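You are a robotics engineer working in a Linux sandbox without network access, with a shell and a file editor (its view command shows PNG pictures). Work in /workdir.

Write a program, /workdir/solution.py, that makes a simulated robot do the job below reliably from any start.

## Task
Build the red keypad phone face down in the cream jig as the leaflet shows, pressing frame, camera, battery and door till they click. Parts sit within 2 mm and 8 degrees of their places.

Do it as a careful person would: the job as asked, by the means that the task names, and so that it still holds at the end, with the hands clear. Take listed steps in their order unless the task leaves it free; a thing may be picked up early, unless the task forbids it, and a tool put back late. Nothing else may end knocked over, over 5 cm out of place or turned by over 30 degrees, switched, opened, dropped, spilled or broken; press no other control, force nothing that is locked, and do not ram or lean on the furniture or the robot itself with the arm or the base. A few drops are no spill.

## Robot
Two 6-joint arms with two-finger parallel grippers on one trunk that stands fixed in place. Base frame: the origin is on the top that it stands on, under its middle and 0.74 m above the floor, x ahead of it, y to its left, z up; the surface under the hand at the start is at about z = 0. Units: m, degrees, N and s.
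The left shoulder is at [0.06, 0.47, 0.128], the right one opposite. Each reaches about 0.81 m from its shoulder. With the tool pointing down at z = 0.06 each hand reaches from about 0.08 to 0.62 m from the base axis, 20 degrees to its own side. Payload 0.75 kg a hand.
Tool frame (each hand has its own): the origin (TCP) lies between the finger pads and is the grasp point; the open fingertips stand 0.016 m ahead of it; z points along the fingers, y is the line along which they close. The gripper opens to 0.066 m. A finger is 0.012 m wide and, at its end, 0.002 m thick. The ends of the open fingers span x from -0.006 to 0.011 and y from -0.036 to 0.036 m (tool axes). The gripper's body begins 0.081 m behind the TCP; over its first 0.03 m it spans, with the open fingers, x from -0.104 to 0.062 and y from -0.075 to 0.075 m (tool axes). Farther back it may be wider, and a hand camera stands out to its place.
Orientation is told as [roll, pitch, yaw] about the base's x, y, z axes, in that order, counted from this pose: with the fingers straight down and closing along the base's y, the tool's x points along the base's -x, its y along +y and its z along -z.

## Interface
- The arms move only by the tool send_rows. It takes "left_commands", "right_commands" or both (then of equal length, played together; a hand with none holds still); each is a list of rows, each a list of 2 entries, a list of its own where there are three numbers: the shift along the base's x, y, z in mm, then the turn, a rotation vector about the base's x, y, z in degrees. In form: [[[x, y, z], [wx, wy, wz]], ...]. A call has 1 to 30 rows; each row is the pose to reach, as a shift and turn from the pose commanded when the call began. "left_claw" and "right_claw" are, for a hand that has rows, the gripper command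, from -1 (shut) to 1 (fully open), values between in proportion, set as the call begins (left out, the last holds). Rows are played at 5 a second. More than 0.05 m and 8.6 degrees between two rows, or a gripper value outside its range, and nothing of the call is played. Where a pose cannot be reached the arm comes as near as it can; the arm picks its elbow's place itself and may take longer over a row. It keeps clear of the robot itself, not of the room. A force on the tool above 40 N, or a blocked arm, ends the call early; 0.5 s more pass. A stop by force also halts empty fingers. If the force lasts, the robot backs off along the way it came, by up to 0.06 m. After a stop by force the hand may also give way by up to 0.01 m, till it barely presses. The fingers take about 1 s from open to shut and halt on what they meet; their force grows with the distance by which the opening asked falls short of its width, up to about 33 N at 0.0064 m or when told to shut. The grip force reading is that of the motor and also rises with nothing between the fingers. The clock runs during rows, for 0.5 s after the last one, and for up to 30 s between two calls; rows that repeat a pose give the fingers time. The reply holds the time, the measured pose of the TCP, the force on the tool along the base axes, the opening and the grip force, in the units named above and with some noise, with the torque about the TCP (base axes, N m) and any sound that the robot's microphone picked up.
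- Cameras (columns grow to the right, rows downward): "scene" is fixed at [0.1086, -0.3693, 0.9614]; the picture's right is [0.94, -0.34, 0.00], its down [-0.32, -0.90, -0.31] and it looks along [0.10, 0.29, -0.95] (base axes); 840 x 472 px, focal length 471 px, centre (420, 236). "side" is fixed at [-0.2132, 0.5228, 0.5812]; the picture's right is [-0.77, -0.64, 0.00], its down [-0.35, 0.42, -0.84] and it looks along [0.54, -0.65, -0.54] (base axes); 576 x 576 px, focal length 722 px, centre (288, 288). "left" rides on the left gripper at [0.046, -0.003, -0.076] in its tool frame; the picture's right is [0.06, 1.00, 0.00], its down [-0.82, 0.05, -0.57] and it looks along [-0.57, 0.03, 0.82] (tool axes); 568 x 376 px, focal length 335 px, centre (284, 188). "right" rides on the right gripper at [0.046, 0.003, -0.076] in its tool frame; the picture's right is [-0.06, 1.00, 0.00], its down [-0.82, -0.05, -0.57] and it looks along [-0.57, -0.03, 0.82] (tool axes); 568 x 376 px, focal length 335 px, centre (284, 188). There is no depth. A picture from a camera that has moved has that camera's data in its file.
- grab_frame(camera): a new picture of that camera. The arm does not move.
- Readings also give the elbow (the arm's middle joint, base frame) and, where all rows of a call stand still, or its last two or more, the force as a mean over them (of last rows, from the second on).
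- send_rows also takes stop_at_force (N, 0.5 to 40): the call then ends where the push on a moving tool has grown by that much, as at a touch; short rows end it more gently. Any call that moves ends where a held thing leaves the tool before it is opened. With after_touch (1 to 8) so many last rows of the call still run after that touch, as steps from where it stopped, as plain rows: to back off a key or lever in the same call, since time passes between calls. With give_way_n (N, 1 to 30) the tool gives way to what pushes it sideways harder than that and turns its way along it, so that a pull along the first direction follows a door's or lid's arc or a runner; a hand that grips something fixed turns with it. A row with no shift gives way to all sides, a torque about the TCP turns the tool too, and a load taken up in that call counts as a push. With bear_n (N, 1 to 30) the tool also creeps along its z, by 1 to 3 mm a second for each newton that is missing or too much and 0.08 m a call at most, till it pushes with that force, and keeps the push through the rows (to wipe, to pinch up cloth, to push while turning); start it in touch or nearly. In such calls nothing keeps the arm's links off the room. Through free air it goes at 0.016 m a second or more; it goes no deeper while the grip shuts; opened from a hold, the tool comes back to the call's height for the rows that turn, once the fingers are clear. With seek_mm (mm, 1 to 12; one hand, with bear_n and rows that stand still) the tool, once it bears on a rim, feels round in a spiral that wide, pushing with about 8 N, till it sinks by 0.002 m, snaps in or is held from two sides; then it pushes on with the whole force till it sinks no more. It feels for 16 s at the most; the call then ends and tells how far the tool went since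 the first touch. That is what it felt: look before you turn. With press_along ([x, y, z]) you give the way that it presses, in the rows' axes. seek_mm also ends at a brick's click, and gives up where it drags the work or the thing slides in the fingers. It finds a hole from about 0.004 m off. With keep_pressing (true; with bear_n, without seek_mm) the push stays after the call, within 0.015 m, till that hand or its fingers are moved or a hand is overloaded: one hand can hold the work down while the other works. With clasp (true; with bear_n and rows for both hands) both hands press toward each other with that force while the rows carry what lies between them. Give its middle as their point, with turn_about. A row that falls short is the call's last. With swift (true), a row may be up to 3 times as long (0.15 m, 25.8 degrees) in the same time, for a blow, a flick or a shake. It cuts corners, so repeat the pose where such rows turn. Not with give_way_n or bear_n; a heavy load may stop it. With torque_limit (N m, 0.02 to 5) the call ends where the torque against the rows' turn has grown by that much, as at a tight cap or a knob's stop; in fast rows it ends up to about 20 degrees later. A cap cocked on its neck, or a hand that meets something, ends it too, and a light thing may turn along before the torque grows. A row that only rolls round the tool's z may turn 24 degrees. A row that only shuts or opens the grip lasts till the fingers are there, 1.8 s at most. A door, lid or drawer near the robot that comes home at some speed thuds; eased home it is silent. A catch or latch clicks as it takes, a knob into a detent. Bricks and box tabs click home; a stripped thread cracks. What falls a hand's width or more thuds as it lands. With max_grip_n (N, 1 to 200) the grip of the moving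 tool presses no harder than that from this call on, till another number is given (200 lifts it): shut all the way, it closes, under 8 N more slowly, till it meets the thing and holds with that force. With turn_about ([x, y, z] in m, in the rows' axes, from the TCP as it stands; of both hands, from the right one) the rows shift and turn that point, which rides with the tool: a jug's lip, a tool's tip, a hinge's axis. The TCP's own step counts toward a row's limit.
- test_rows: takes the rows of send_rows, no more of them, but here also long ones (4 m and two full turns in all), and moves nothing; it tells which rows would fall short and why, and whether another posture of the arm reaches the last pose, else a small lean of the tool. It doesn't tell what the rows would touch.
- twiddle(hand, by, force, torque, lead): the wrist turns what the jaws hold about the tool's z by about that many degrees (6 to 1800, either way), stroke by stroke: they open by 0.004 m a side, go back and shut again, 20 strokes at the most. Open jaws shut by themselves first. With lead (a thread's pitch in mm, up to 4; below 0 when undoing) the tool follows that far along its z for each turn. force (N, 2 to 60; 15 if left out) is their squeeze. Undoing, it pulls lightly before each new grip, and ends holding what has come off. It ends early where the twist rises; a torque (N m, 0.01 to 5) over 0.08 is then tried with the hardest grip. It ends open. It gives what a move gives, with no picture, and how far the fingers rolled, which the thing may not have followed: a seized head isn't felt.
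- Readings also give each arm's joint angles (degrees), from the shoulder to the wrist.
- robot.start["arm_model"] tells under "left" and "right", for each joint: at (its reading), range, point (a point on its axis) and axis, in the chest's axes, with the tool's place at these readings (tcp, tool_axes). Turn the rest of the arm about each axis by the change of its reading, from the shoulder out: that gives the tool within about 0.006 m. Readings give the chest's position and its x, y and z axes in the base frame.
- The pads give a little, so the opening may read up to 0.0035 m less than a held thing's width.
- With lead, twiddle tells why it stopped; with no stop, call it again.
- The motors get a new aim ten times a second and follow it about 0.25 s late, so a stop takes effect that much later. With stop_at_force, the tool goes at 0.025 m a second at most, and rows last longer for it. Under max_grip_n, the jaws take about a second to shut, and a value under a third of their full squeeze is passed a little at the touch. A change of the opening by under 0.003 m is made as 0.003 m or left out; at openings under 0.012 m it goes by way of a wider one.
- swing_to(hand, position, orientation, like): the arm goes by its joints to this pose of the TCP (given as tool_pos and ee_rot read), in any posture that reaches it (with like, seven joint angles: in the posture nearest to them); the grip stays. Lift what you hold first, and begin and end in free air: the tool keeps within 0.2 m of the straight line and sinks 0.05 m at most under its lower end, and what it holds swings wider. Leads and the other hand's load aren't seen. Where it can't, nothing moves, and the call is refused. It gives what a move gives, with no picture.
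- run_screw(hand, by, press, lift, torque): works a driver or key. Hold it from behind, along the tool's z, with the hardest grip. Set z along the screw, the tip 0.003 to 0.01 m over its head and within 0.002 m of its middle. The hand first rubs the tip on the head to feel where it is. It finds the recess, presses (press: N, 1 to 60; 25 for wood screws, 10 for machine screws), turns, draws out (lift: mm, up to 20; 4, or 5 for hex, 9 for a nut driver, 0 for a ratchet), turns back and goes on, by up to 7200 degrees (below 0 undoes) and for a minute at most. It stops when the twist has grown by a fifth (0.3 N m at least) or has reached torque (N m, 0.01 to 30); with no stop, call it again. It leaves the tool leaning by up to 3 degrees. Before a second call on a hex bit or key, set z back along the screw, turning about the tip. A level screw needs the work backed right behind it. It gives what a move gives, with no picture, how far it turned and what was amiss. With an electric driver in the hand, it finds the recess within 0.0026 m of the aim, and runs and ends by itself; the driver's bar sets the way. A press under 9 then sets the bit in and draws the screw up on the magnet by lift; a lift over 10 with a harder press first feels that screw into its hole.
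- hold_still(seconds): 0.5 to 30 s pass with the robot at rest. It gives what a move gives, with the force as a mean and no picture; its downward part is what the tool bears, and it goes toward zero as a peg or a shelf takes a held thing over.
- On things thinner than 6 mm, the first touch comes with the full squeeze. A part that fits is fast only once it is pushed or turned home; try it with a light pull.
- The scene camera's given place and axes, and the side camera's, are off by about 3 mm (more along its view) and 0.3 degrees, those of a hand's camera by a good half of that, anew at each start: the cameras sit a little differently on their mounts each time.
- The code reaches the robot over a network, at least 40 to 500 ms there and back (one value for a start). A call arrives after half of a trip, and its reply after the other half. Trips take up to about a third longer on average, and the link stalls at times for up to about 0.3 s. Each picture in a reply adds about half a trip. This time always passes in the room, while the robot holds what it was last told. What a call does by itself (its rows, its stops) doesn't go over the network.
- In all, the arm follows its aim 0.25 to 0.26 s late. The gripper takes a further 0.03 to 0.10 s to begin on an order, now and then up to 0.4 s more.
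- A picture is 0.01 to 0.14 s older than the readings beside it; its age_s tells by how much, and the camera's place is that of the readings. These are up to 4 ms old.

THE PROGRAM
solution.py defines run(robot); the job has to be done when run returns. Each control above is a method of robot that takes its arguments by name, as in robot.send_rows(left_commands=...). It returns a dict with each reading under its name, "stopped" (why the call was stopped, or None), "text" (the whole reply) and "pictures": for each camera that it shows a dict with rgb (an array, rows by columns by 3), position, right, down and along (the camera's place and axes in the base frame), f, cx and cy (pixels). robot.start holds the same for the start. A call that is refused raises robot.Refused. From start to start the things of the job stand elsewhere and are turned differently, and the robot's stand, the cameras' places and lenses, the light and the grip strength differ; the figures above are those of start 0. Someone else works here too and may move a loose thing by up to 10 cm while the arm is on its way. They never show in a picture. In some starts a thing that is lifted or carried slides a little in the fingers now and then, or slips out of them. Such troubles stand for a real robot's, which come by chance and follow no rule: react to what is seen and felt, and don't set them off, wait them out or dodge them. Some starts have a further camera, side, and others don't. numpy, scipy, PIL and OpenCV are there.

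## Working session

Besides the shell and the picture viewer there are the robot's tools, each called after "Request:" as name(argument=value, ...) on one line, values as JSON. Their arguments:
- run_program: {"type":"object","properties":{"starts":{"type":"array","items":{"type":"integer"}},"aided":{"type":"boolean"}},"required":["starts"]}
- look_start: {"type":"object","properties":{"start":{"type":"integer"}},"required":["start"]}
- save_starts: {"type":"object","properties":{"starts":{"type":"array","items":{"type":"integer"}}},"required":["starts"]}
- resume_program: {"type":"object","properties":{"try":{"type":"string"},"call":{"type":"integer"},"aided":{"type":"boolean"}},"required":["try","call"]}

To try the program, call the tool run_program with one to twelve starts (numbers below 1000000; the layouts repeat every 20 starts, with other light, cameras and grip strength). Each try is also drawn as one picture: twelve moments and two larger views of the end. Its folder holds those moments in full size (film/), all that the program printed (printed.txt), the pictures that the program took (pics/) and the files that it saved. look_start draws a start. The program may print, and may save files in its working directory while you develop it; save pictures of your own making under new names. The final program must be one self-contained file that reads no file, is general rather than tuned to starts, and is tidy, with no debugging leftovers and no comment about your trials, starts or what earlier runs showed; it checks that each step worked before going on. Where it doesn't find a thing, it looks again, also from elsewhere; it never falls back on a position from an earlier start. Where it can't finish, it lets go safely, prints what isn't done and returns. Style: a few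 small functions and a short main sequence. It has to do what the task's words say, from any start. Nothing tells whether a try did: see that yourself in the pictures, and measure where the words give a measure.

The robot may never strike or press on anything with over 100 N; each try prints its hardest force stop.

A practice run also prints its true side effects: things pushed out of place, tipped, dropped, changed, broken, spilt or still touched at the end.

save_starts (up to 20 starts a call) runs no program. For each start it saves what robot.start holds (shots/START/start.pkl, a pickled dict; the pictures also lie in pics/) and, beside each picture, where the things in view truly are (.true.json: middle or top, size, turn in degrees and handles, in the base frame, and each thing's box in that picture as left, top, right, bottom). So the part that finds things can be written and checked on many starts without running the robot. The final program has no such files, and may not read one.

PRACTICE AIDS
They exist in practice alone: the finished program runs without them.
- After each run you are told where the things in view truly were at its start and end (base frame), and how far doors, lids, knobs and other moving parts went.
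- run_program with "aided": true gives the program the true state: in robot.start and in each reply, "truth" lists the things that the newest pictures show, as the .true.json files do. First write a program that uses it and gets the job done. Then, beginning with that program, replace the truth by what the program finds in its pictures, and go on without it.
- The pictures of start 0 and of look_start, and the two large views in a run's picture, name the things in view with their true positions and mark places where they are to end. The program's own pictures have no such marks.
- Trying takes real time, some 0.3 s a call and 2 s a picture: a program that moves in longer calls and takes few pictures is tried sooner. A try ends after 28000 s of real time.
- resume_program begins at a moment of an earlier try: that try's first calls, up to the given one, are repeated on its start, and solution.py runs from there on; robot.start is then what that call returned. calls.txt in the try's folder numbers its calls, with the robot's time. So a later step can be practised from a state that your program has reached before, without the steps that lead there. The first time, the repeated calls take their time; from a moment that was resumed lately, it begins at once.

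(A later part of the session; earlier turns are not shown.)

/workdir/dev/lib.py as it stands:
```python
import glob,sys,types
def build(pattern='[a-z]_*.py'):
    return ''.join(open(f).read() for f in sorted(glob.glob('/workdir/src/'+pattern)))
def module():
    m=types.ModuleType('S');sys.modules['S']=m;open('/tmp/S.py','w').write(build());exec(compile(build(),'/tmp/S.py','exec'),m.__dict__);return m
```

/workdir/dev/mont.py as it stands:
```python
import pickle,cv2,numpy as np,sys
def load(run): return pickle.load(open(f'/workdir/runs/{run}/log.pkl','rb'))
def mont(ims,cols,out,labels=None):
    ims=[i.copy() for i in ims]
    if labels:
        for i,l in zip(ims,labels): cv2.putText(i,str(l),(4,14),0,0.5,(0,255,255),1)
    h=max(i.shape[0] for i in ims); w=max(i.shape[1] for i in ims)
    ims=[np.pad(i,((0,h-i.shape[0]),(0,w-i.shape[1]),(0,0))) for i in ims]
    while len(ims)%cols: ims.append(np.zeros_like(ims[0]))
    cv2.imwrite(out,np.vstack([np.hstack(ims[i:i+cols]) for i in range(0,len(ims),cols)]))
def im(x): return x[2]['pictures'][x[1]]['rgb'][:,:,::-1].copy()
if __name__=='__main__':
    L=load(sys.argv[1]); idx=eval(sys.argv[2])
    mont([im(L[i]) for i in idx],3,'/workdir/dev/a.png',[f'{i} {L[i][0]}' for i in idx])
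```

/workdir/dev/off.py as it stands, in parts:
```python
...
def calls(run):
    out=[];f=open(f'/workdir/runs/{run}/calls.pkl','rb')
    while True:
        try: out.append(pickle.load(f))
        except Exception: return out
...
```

```bash
cd /workdir/dev; python - <<'E'
from off import *
C=calls('057_start68')
for i,(n,kw,r) in enumerate(C):
    i+=260
    if 283<i<314 and n!='grab_frame':
        rows=kw.get('left_commands')
        print(i,n,rows and len(rows),rows and np.round(rows[-1],1).tolist(),r and r.get('left_tool_pos'),r and r.get('left_ee_rot'),r and r.get('left_joint angles'),r.get('left_wrist_force'))
E
```

```text
284 send_rows 1 [[0.0, 0.0, 0.0], [0.0, 0.0, 0.0]] [0.3024, -0.0051, 0.0517] [0.0, -7.1, -83.9] [62.0, 35.7, 0.0, 71.1, 2.8, 66.7, -22.9] [4.6, -7.9, -1.0]
285 send_rows 5 [[53.3, -52.0, -37.2], [1.2, 0.8, 0.2]] [0.3565, -0.0578, 0.0269] [-0.1, -6.9, -83.6] [59.7, 56.9, 0.0, 36.3, 2.9, 80.5, -24.3] [1.1, -1.4, 2.1]
286 send_rows 6 [[-0.9, -4.5, 9.0], [-1.3, -0.8, -0.1]] [0.3568, -0.059, 0.0256] [0.0, -7.0, -84.0] [59.7, 57.3, 0.0, 35.8, 3.0, 80.6, -24.7] [-3.1, 4.8, -1.0]
287 send_rows 4 [[-0.1, 0.1, 0.0], [0.0, 0.0, 0.0]] [0.3553, -0.0601, 0.0229] [-0.1, -7.0, -84.0] [59.9, 57.7, 0.0, 35.6, 3.0, 80.5, -24.4] [0.2, -0.5, -0.9]
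288 send_rows 6 [[-2.6, 6.4, -27.1], [2.5, 1.2, -0.0]] [0.3551, -0.0587, 0.0185] [-0.1, -6.9, -83.9] [59.9, 57.4, 0.0, 37.0, 2.9, 79.4, -24.4] [-4.0, 7.7, 6.7]
289 send_rows 2 [[7.7, 3.1, 0.2], [0.3, -0.2, 0.5]] [0.3551, -0.0589, 0.0186] [-0.2, -6.5, -84.0] [59.9, 58.1, 0.0, 35.6, 2.9, 80.6, -24.4] [-7.4, 8.3, 7.5]
290 send_rows 2 [[2.6, 1.0, 0.2], [0.4, -0.1, 0.1]] [0.3552, -0.059, 0.0186] [-0.2, -6.4, -84.0] [59.9, 58.2, 0.0, 35.3, 2.9, 80.8, -24.5] [-6.0, 4.5, 7.3]
291 send_rows 2 [[2.7, 0.9, 0.1], [0.0, -0.3, 0.1]] [0.3552, -0.059, 0.0186] [-0.3, -6.3, -84.2] [59.9, 58.5, 0.0, 34.8, 2.8, 81.2, -24.7] [-3.3, -0.7, 8.6]
292 send_rows 2 [[2.6, 0.8, 0.1], [0.1, -0.3, -0.1]] [0.3565, -0.0589, 0.0188] [0.0, -6.1, -84.3] [59.9, 58.7, 0.0, 34.4, 2.5, 81.4, -24.7] [-4.1, 1.4, 9.6]
293 send_rows 2 [[0.8, -0.4, 0.3], [0.1, -0.3, -0.1]] [0.3577, -0.0589, 0.0186] [0.3, -6.0, -84.4] [59.9, 59.1, 0.0, 33.6, 2.2, 81.8, -24.7] [-9.0, 10.2, 8.3]
294 send_rows 2 [[1.0, -0.2, -0.2], [0.2, -0.2, -0.1]] [0.3596, -0.0593, 0.0186] [0.7, -5.8, -84.5] [59.9, 59.6, 0.0, 32.5, 1.8, 82.4, -24.7] [-8.5, 9.3, 7.8]
295 send_rows 2 [[2.0, -0.1, 0.0], [0.2, -0.4, -0.0]] [0.3608, -0.0588, 0.0186] [1.1, -5.7, -84.5] [59.9, 59.8, 0.0, 32.2, 1.4, 82.5, -24.7] [-8.0, 8.8, 9.4]
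296 send_rows 2 [[0.3, -0.6, 0.1], [0.1, -0.3, -0.1]] [0.3616, -0.059, 0.0187] [1.1, -5.5, -84.6] [59.9, 60.3, 0.0, 31.2, 1.2, 83.1, -24.7] [-7.8, 9.7, 8.1]
297 send_rows 2 [[3.2, 1.1, 0.2], [0.3, -0.3, 0.1]] [0.3633, -0.0593, 0.0186] [1.5, -5.2, -84.6] [59.9, 61.1, 0.0, 29.5, 0.8, 84.0, -24.8] [-9.5, 8.4, 8.1]
298 send_rows 2 [[1.8, -0.2, -0.1], [0.3, -0.3, -0.0]] [0.3647, -0.0591, 0.0187] [1.8, -5.0, -84.7] [59.9, 61.7, 0.0, 28.5, 0.4, 84.6, -24.8] [-9.5, 8.5, 8.6]
299 send_rows 2 [[0.8, -0.5, 0.2], [0.2, -0.2, -0.1]] [0.3671, -0.0592, 0.0186] [2.3, -4.7, -84.8] [59.9, 62.6, 0.0, 26.5, -0.1, 85.7, -24.8] [-7.9, 8.8, 9.3]
300 send_rows 2 [[2.0, -0.4, -0.0], [0.3, -0.4, -0.0]] [0.3691, -0.0596, 0.0185] [2.7, -4.5, -84.8] [59.9, 63.8, 0.0, 24.2, -0.5, 86.8, -24.9] [-7.5, 8.2, 9.2]
301 send_rows 2 [[2.2, -0.1, -0.1], [0.3, -0.3, 0.0]] [0.3715, -0.0601, 0.0185] [3.1, -4.3, -84.9] [59.9, 65.4, 0.0, 21.0, -1.0, 88.5, -24.9] [-7.3, 7.9, 8.6]
302 send_rows 2 [[2.6, -0.1, -0.0], [0.3, -0.4, 0.1]] [0.3735, -0.0603, 0.0185] [3.5, -3.9, -84.9] [59.9, 67.7, 0.0, 16.4, -1.5, 90.9, -25.0] [-6.5, 4.0, 8.9]
303 send_rows 2 [[1.9, -0.6, 2.8], [-0.1, -0.6, 0.0]] [0.3761, -0.0597, 0.0183] [4.0, -3.7, -84.8] [59.8, 69.0, 0.0, 13.9, -2.1, 92.1, -25.1] [-5.4, 2.8, 8.4]
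304 send_rows 2 [[1.1, -0.9, 0.4], [-0.1, -0.5, -0.0]] [0.3782, -0.0601, 0.0213] [4.5, -4.1, -84.7] [59.8, 69.3, 0.0, 12.8, -2.4, 92.3, -25.0] [-3.6, 2.5, 10.3]
305 send_rows 2 [[2.2, 0.4, 0.4], [-0.0, -0.4, 0.2]] [0.3809, -0.0593, 0.018] [4.9, -3.9, -84.6] [59.7, 70.0, 0.0, 12.1, -2.8, 92.4, -25.0] [-1.9, 0.0, 5.7]
306 send_rows 2 [[1.4, -1.2, 0.0], [-0.3, -0.5, 0.0]] [0.3828, -0.057, 0.0063] [5.0, -3.1, -84.6] [59.5, 70.6, 0.0, 13.0, -3.2, 91.5, -25.2] [-1.2, -0.9, 3.0]
307 send_rows 2 [[-1.1, 0.3, -12.0], [0.7, 0.2, -0.2]] [0.3872, -0.0624, 0.0184] [6.2, -5.5, -84.8] [59.5, 67.7, 0.0, 16.7, -3.3, 88.1, -25.2] [-1.7, 0.5, 12.1]
308 send_rows 2 [[9.7, 2.4, 7.3], [-0.6, -1.3, 0.5]] [0.388, -0.0634, 0.0253] [6.7, -5.7, -84.9] [59.6, 69.0, 0.0, 12.9, -3.7, 90.2, -25.3] [-5.2, 2.0, 14.8]
309 send_rows 2 [[0.7, 1.1, 6.7], [0.1, -0.5, 0.1]] [0.3893, -0.059, 0.0177] [6.9, -4.3, -84.7] [59.5, 70.0, 0.0, 12.2, -4.4, 91.0, -25.3] [-3.0, 0.6, 5.3]
310 send_rows 2 [[-2.4, -3.4, -2.3], [-0.0, -0.3, -0.2]] [0.3909, -0.0558, 0.0044] [7.0, -3.1, -84.6] [59.4, 69.5, 0.0, 15.7, -5.0, 89.0, -25.2] [-0.3, -2.5, 4.2]
311 send_rows 6 [[-7.8, -5.0, 2.7], [-0.3, 0.0, -0.8]] [0.3953, -0.059, 0.0182] [8.0, -4.9, -84.5] [59.3, 67.9, 0.0, 16.6, -5.2, 87.8, -25.1] [4.3, -4.3, 7.3]
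312 send_rows 5 [[1.6, -2.7, 27.6], [-1.8, -1.1, -0.3]] [0.3937, -0.0579, 0.0356] [7.9, -5.1, -84.6] [59.3, 67.6, 0.0, 13.8, -5.0, 90.7, -25.4] [-1.6, 3.0, 1.5]
313 send_rows 9 [[-116.2, 38.8, 23.5], [1.9, 11.0, 48.3]] [0.2797, -0.0191, 0.0542] [1.7, 1.9, -36.3] [66.0, 43.4, 0.0, 56.4, -0.5, 82.8, 29.7] [5.7, -11.2, -1.0]
```

```bash
cd /workdir; ls; wc -l src/*; cat src/d_arm.py
```

```text
dev
pics
runs
shots
solution.py
src
src_old1
src_old2
src_old3
src_old4
src_old5
src_old6
start0
  119 src/a_geo.py
  165 src/b_vision.py
  128 src/c_parts.py
  291 src/d_arm.py
  573 src/e_task.py
 1276 total


# ---------------------------------------------------------------- an arm
# The hand's origin lies between the ends of the fingers.  With the fingers straight down its z is up,
# they close along its y, and its camera rides on the -x side.

HAND = pose((3.4, 0, 16), np.diag([-1., 1, -1]))
JOINTS = [0, 1, 3, 4, 5, 6]
OPEN, CRUISE, TOE = 66, 42, 4.85
SPRINGS = np.array([43, 265, 227, 10.4, 37, 10.4]) * RAD    # N m a degree
# How far the command lies from a joint that turns down (row 0) or up (row 1), for its load.
PLAY = np.array([[-.36, -1.65, -1.15, -.1, -.15, -.25], [.38, -.3, -.05, .1, .15, .25]])
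BLADE = np.array([(-TOE, -.1, 0), (TOE, -.1, 0), (30, 6.9, 69), (-TOE, 2, 0), (-14.5, 22.9, 48)])
KNUCKLE = np.array([(-16, 9, 46), (-16, 60, 46), (33, 6, 66), (33, 60, 66)])
BULK = np.array([(x, y, z) for x, w, z in ((0, 38, 0), (-62, 75, 97), (107, 75, 97)) for y in (-w, w)])
WAIST = np.array([(x, y, z) for x, w, z in ((-35, 0, 0), (-62, 25, 80), (-40, 75, 65), (30, 75, 65), (107, 30, 97))
                  for y in (-w, w)])


def finger(points, opening, side):
    return (points + (0, opening / 2, 0)) * (1, side, 1)


def finger_edges(opening):
    rows = []
    for side in (1, -1):
        toe, heel, root, corner, ridge = finger(BLADE, opening, side)
        for a, b, count in ((toe, heel, 10), (heel, .7 * root + .3 * heel, 20), (.6 * ridge + .4 * corner, corner, 14)):
            rows.append(line(*(a, b)[::side], LIGHTER, count=count)[1:-1])
    return np.vstack(rows)


def lowest(T, opening=0):
    """The height of the fingertips' lowest corner, for a hand at T."""
    return T[2, 3] - TOE * abs(T[2, 0]) - opening / 2 * abs(T[2, 1])


def cruising(T):
    """A pose of the hand, raised till the open fingers clear all that lies about."""
    return raised(T, max(0, CRUISE - lowest(T, OPEN)))


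class Arm:
    """Joint angles are as the motors read them.  error holds what the six joints, the camera's mount
    (shift and turn) and the arm's foot (lean and shift) are off by."""

    def __init__(self, robot, side):
        self.robot, self.side, self.sign = robot, side, 1 if side == "left" else -1
        model, chest = robot.start["arm_model"][side], np.array(robot.start["chest position"])
        self.q = self.home = np.array(model["at"])[JOINTS]
        self.limits = np.array(model["range"])[JOINTS].T
        self.points = 1000 * (np.array(model["point"])[JOINTS] + chest)
        self.axes = np.array(model["axis"])[JOINTS]
        self.axes /= norm(self.axes)[:, None]
        turn = Rotation.from_matrix(np.transpose(model["tool_axes"])).as_matrix()
        self.end = pose(1000 * (model["tcp"] + chest), turn) @ HAND
        self.mount = inv(self.end) @ camera_pose(robot.start["pictures"][side])
        self.error, self.play, self.pitches, self.clicks = np.zeros(16), PLAY.copy(), [], 0
        self.read(robot.start)
        self.command = self.q + self.play.mean(0) * self.load(self.q)

    def chain(self, q):
        """The hand's pose at these joint angles, and its shift and turn for a degree of each."""
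        T, points, axes = np.eye(4), [], []
        for point, axis, angle in zip(self.points, self.axes, q - self.home):
            points.append(carry(T, point))
            axes.append(T[:3, :3] @ axis)
            turn = cv2.Rodrigues(axis * angle * RAD)[0]
            T = T @ pose(point - turn @ point, turn)
        T = T @ self.end
        return T, np.c_[np.cross(axes, T[:3, 3] - points) * RAD, axes].T

    def invert(self, T, q):
        for _ in range(30):
            now, J = self.chain(q)
            miss = gap(T, now)
            if abs(miss).max() < .002:
                break
            step = np.linalg.solve(J.T @ J + .003 * np.eye(6), J.T @ miss)
            q = np.clip(q + step * min(1, 20 / abs(step).max()), *self.limits)
        return q

    def foot(self, error):
        return flat(*error[14:]) @ nudge((*self.points[0], *error[12:14], 0)) @ pose(-self.points[0])

    def hand_at(self, q, error=None):
        error = self.error if error is None else error
        return self.foot(error) @ self.chain(q + error[:6])[0]

    def camera_at(self, q, error):
        return self.hand_at(q, error) @ self.mount @ nudge(error[6:12])

    @property
    def hand(self):
        return self.hand_at(self.q)

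    def bearing(self, place):
        return np.arctan2(*(place[:2] - self.points[0, :2])[::-1]) / RAD

    def joints(self, T):
        """The joint angles for a pose of the hand, or None where it is out of easy reach."""
        bearing, T = self.bearing(T[:3, 3]), inv(self.foot(self.error)) @ T
        q = self.invert(T, np.array([-self.sign * bearing, 10, 90, 0, 80, self.sign * wrap(heading(T) - bearing)]))
        fits = norm(gap(T, self.chain(q)[0])) < .1 and 25 < q[2] < 160 and 15 < q[4] < 121 and abs(q[5]) < 165
        return q - self.error[:6] if fits else None

    def intrusion(self, T):
        """How far a hand at T reaches toward the pole in the robot's middle, its own shoulder and the leaflet."""
        points = carry(T, np.vstack([BULK, (BULK[2:] + BULK[[3, 5, 2, 4]]) / 2]))
        shoulder = norm(carry(inv(self.foot(self.error)) @ T, WAIST)[:, :2] - self.points[0, :2])
        return (3 * max(0, np.max(70 - norm(points[:, :2]))) + 3 * max(0, np.max(88 - shoulder))
                + max(0, np.max(points[:, 0] - 440 - .45 * points[:, 2])) / 2)

    def load(self, q):
        upper = self.points[2] - self.points[1]
        elbow = 306 * np.sin(np.arctan2(norm(upper[:2]), upper[2]) + (q[1] - self.home[1]) * RAD)
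        reach = norm(self.hand_at(q)[:2, 3] - self.points[0, :2])
        return np.array([1, max(reach, 200) / 400, np.clip((reach - elbow) / 300, .6, 1.1), 1, 1, 1])

    def read(self, reply):
        self.reply, key = reply, self.side + "_"
        turn = Rotation.from_euler("xyz", reply[key + "ee_rot"], degrees=True).as_matrix() @ HAND[:3, :3]
        T = pose(1000 * np.array(reply[key + "tool_pos"]), turn) @ HAND
        q = np.array(reply[key + "joint angles"])[JOINTS]
        now, J = self.chain(q)
        self.q = q + np.linalg.solve(J.T @ J + np.eye(6), J.T @ gap(T, now))
        self.opening = 1000 * reply[key + "gripper_width"]
        self.clicks += any("heard" in line and ("snap" in line or "click" in line) for line in reply["text"].split("\n"))

    def send(self, path, opening=None, **options):
        """Plays hand poses, as the motors would read them."""
        if opening is not None:
            options[self.side + "_claw"] = float(np.clip(2 * opening / OPEN - 1, -1, 1))
        for first in range(0, len(path), 30):
            part, start = path[first:first + 30], self.chain(self.command)[0] @ inv(HAND)
            rows = [gap(T @ inv(HAND), start).reshape(2, 3).tolist() for T in part]
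            self.read(self.robot.send_rows(**{self.side + "_commands": rows}, **options))
            if self.reply["stopped"]:
                self.command = self.q
                raise Setback(self.reply["stopped"])
            self.command = self.invert(part[-1], self.q)

    def leg(self, start, end, pace):
        """Poses between two sets of joint angles, eased at both ends and never sagging below the line."""
        low, high = self.chain(start)[0][2, 3], self.chain(end)[0][2, 3]
        for count in itertools.count(1):
            shares = np.cumsum(np.minimum(np.minimum(np.arange(count) + 1, count - np.arange(count)), 2.5))
            path = [self.chain(start)[0]]
            for share in shares / shares[-1]:
                T = self.chain(start + share * (end - start))[0]
                path.append(raised(T, max(0, low + share * (high - low) - T[2, 3])))
            steps = np.array([gap(a, b) for a, b in zip(path, path[1:])])
            if norm(steps[:, :3]).max() < pace and norm(steps[:, 3:]).max() < 8:
                return path[1:]

    def drive(self, *waypoints, pace=40, rest=0, opening=None):
        """Goes through sets of joint angles, leading each joint by what friction and weight hold it back."""
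        path, q, command, self.pitches = [], self.q, self.command, []
        for goal in waypoints:
            lead = np.where(goal > q, self.play[1], self.play[0]) * self.load(goal)
            aim = np.where(abs(goal - q) > .012, goal + lead, command)
            path += self.leg(command, aim, pace)
            q, command = goal, aim
        self.send(path + path[-1:] * rest, opening)

    def travel(self, goal, opening=None):
        """Up, over and down to a pose of the hand.  Tells whether it got there."""
        if self.joints(goal) is None:
            raise Setback("a place is out of the %s arm's reach" % self.side)
        for _ in range(2):
            far = norm(gap(self.hand, goal)[:2]) > 15 or norm(gap(self.hand, goal)[3:]) > 10
            ends = [cruising(T) for T in (self.hand, goal) if far and lowest(T, OPEN) < CRUISE - 5] + [goal]
            self.drive(*(q for q in map(self.joints, ends) if q is not None), rest=1, opening=opening)
            if norm(gap(self.hand, goal)[:2]) < 9 and norm(gap(self.hand, goal)[3:]) < 5:
                return True
            self.anchor()
        return False

    def near(self, goal, length, within, height, sag=0):
        """Whether the ends of a thing of that length in the hand are so near to where they should be."""
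        x, y, z, *turn = gap(self.hand, goal)
        x, y = abs(carry(flat(yaw=-heading(goal)), (x, y, 0))[:2])
        beside = max(x, y + length / 2 * RAD * abs(turn[2]))
        return beside < within and -height - sag < z < height and np.abs(turn).max() < 1.2

    def settle(self, goal, length, within, height, sag=0, tries=24):
        """Works the hand near to a pose.

        The motors' aim scatters whenever it changes, most when the hand is told to turn.  So the hand is
        turned first, and then shifted by short pushes, between which friction holds the joints."""
        for attempt in range(tries):
            if self.near(goal, length, within, height, sag):
                return True
            miss = abs(gap(self.hand, goal))
            if attempt > 2 and miss.max() > 9:
                raise Setback("the arm does not follow")
            skew = length / 2 * RAD * miss[5]
            if not self.pitches or skew > .8 * within or miss[3:].max() > 1 or miss[:3].max() > 5:
                self.turn(goal)
            else:
                self.push(goal[:3, 3], within - skew, height)
        return False

    def turn(self, goal):
        aim = self.invert(inv(self.foot(self.error)) @ goal, self.q + self.error[:6]) - self.error[:6]
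        play = self.play * self.load(aim)
        hold = aim + play.mean(0)
        lead = np.where(abs(aim - self.q) > .25, aim + np.where(aim > self.q, play[1], play[0]), hold)
        lead[5] = aim[5] + np.sign(aim - self.q)[5] * .7
        self.send(self.leg(self.command, lead, 8) + [self.chain(hold)[0]] * 4)
        self.pitches = [hold[1] + hold[2] + self.q[4]]

    def push(self, place, within, height):
        """One push toward a place, with the hand's commanded turn, and so its pitch, kept as it is."""
        q, play, pitch = self.q, (self.play * self.load(self.q))[:, :3], np.mean(self.pitches[-4:])
        J, miss = self.chain(q)[1][:3], place - self.hand[:3, 3]
        slack = pitch - q[4] - np.sum((q[:3] + play.mean(0))[1:])
        waist, wrist = np.linalg.solve(J[:2, [0, 4]], miss[:2])
        if abs(miss[2]) < .8 * height and abs(slack - wrist) < .35:
            step, share = np.array([waist, 0, 0]), np.array([0, .6, .4])
            hold = q[:3] + step + play.mean(0) + share * (slack - wrist)
            pulse = hold - share * .2 * np.sign(wrist) * (abs(wrist) * 3.8 > .6 * within)
        else:
            step = np.linalg.solve(J[:, :3] - np.outer(J[:, 4], (0, 1, 1)), miss - slack * J[:, 4])
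            hold = q[:3] + step + play.mean(0)
            pulse = hold - (0, 0, .25 * np.sign(step[1]))
        needed, way = abs(step) > (.09 * within, .03, .1), np.int32(step > 0)
        pulse = np.where(needed, q[:3] + step + play[way, range(3)], pulse)
        turn, kept = self.chain(self.command)[0][:3, :3], self.pitches
        self.send([pose(self.chain(np.r_[a, q[3], pitch - a[1] - a[2], q[5]])[0][:3, 3], turn)
                   for a in (pulse, pulse, hold, hold)])
        short = step - (self.q - q)[:3]
        stuck = short * step > .75 * step ** 2
        self.play[way, range(3)] += needed * np.clip(.35 * short + .04 * np.sign(short) * stuck, -.08, .08)
        self.play = np.clip(self.play, PLAY - .25, PLAY + .25)
        self.pitches = kept + [hold[1] + hold[2] + self.q[4] + .12 * np.tanh(2.5 * np.sum((pulse - hold)[1:]))]

    def bear(self, q, force, rows=6):
        """Winds up the joints' springs so that the fingertips, at these joint angles, exert that force."""
        wound = self.chain(q + self.error[:6])[1][:3].T @ force / RAD / 1000 / SPRINGS
        play = self.play * self.load(q)
        aim = q + wound + play.mean(0) + np.tanh(wound / .05) * (play[1] - play[0]) / 2
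        start = self.command
        self.send([self.chain(start + share * (aim - start))[0] for share in np.arange(1, rows + 1) / rows])

    def drag(self, way, sink):
        """Draws what the fingertips bear on along a way, by a growing pull, till it is there or sinks so far."""
        start, unit, pull, done, aside = self.hand, way / (norm(way) + 1e-9), .25, 0, 0
        for _ in range(12 + int(norm(way) / 1.5)):
            ahead, force = unit * np.clip(norm(way) - done, 0, 2.5) - aside / 2, pull * unit - np.tanh(aside / 4)
            self.bear(self.invert(flat(*ahead) @ self.chain(self.q)[0], self.q), (*force, -3), rows=2)
            gone = gap(self.hand, start)
            pull, done = pull + .25 * (gone[:2] @ unit < done + 1), gone[:2] @ unit
            aside = gone[:2] - done * unit
            if done > norm(way) + 1 or gone[2] < -sink or pull > 2.8:
                break

    def lift(self, by=22, opening=None):
        self.drive(self.invert(raised(self.chain(self.q)[0], by), self.q), pace=10, rest=1, opening=opening)

    def fingers(self, opening, **options):
        self.send([self.chain(self.command)[0]], opening, **options)

    def look(self):
        view = View(self.robot.grab_frame(camera=self.side)["pictures"][self.side])
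        view.pose = self.camera_at(self.q, self.error)
        hidden = [carry(self.hand, finger(body, self.opening, side)) for body in (BLADE, KNUCKLE) for side in (1, -1)]
        view.bare = view.without()
        return view.without(*hidden)

    def vantage(self, place, distance, yaw=0, pitch=0, roll=0):
        """The hand's pose from which its camera looks at a place; yaw counts from the arm's bearing."""
        turn = Rotation.from_euler("xyz", (roll, pitch, self.bearing(place) + yaw), degrees=True).as_matrix()
        return pose(place, turn) @ pose(-carry(self.mount, (0, 0, distance)))

    def anchor(self):
        """Sets the robot's command, which it alters at a stop or near its own body, to one that is known."""
        standing = self.q + self.play.mean(0) * self.load(self.q)
        if abs(self.command - standing).max() > 1.2:
            self.command = standing
        T = self.chain(self.command)[0]
        with contextlib.suppress(self.robot.Refused):
            self.read(self.robot.swing_to(
                hand=self.side, position=((T @ inv(HAND))[:3, 3] / 1000).tolist(),
                like=list(self.reply[self.side + "_joint angles"]),
                orientation=Rotation.from_matrix(T[:3, :3]).as_euler("xyz", degrees=True).tolist()))

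    def park(self):
        """Draws back beside its own shoulder."""
        self.travel(flat(250, 390 * self.sign, 190, -20 * self.sign), OPEN)
        self.anchor()
```

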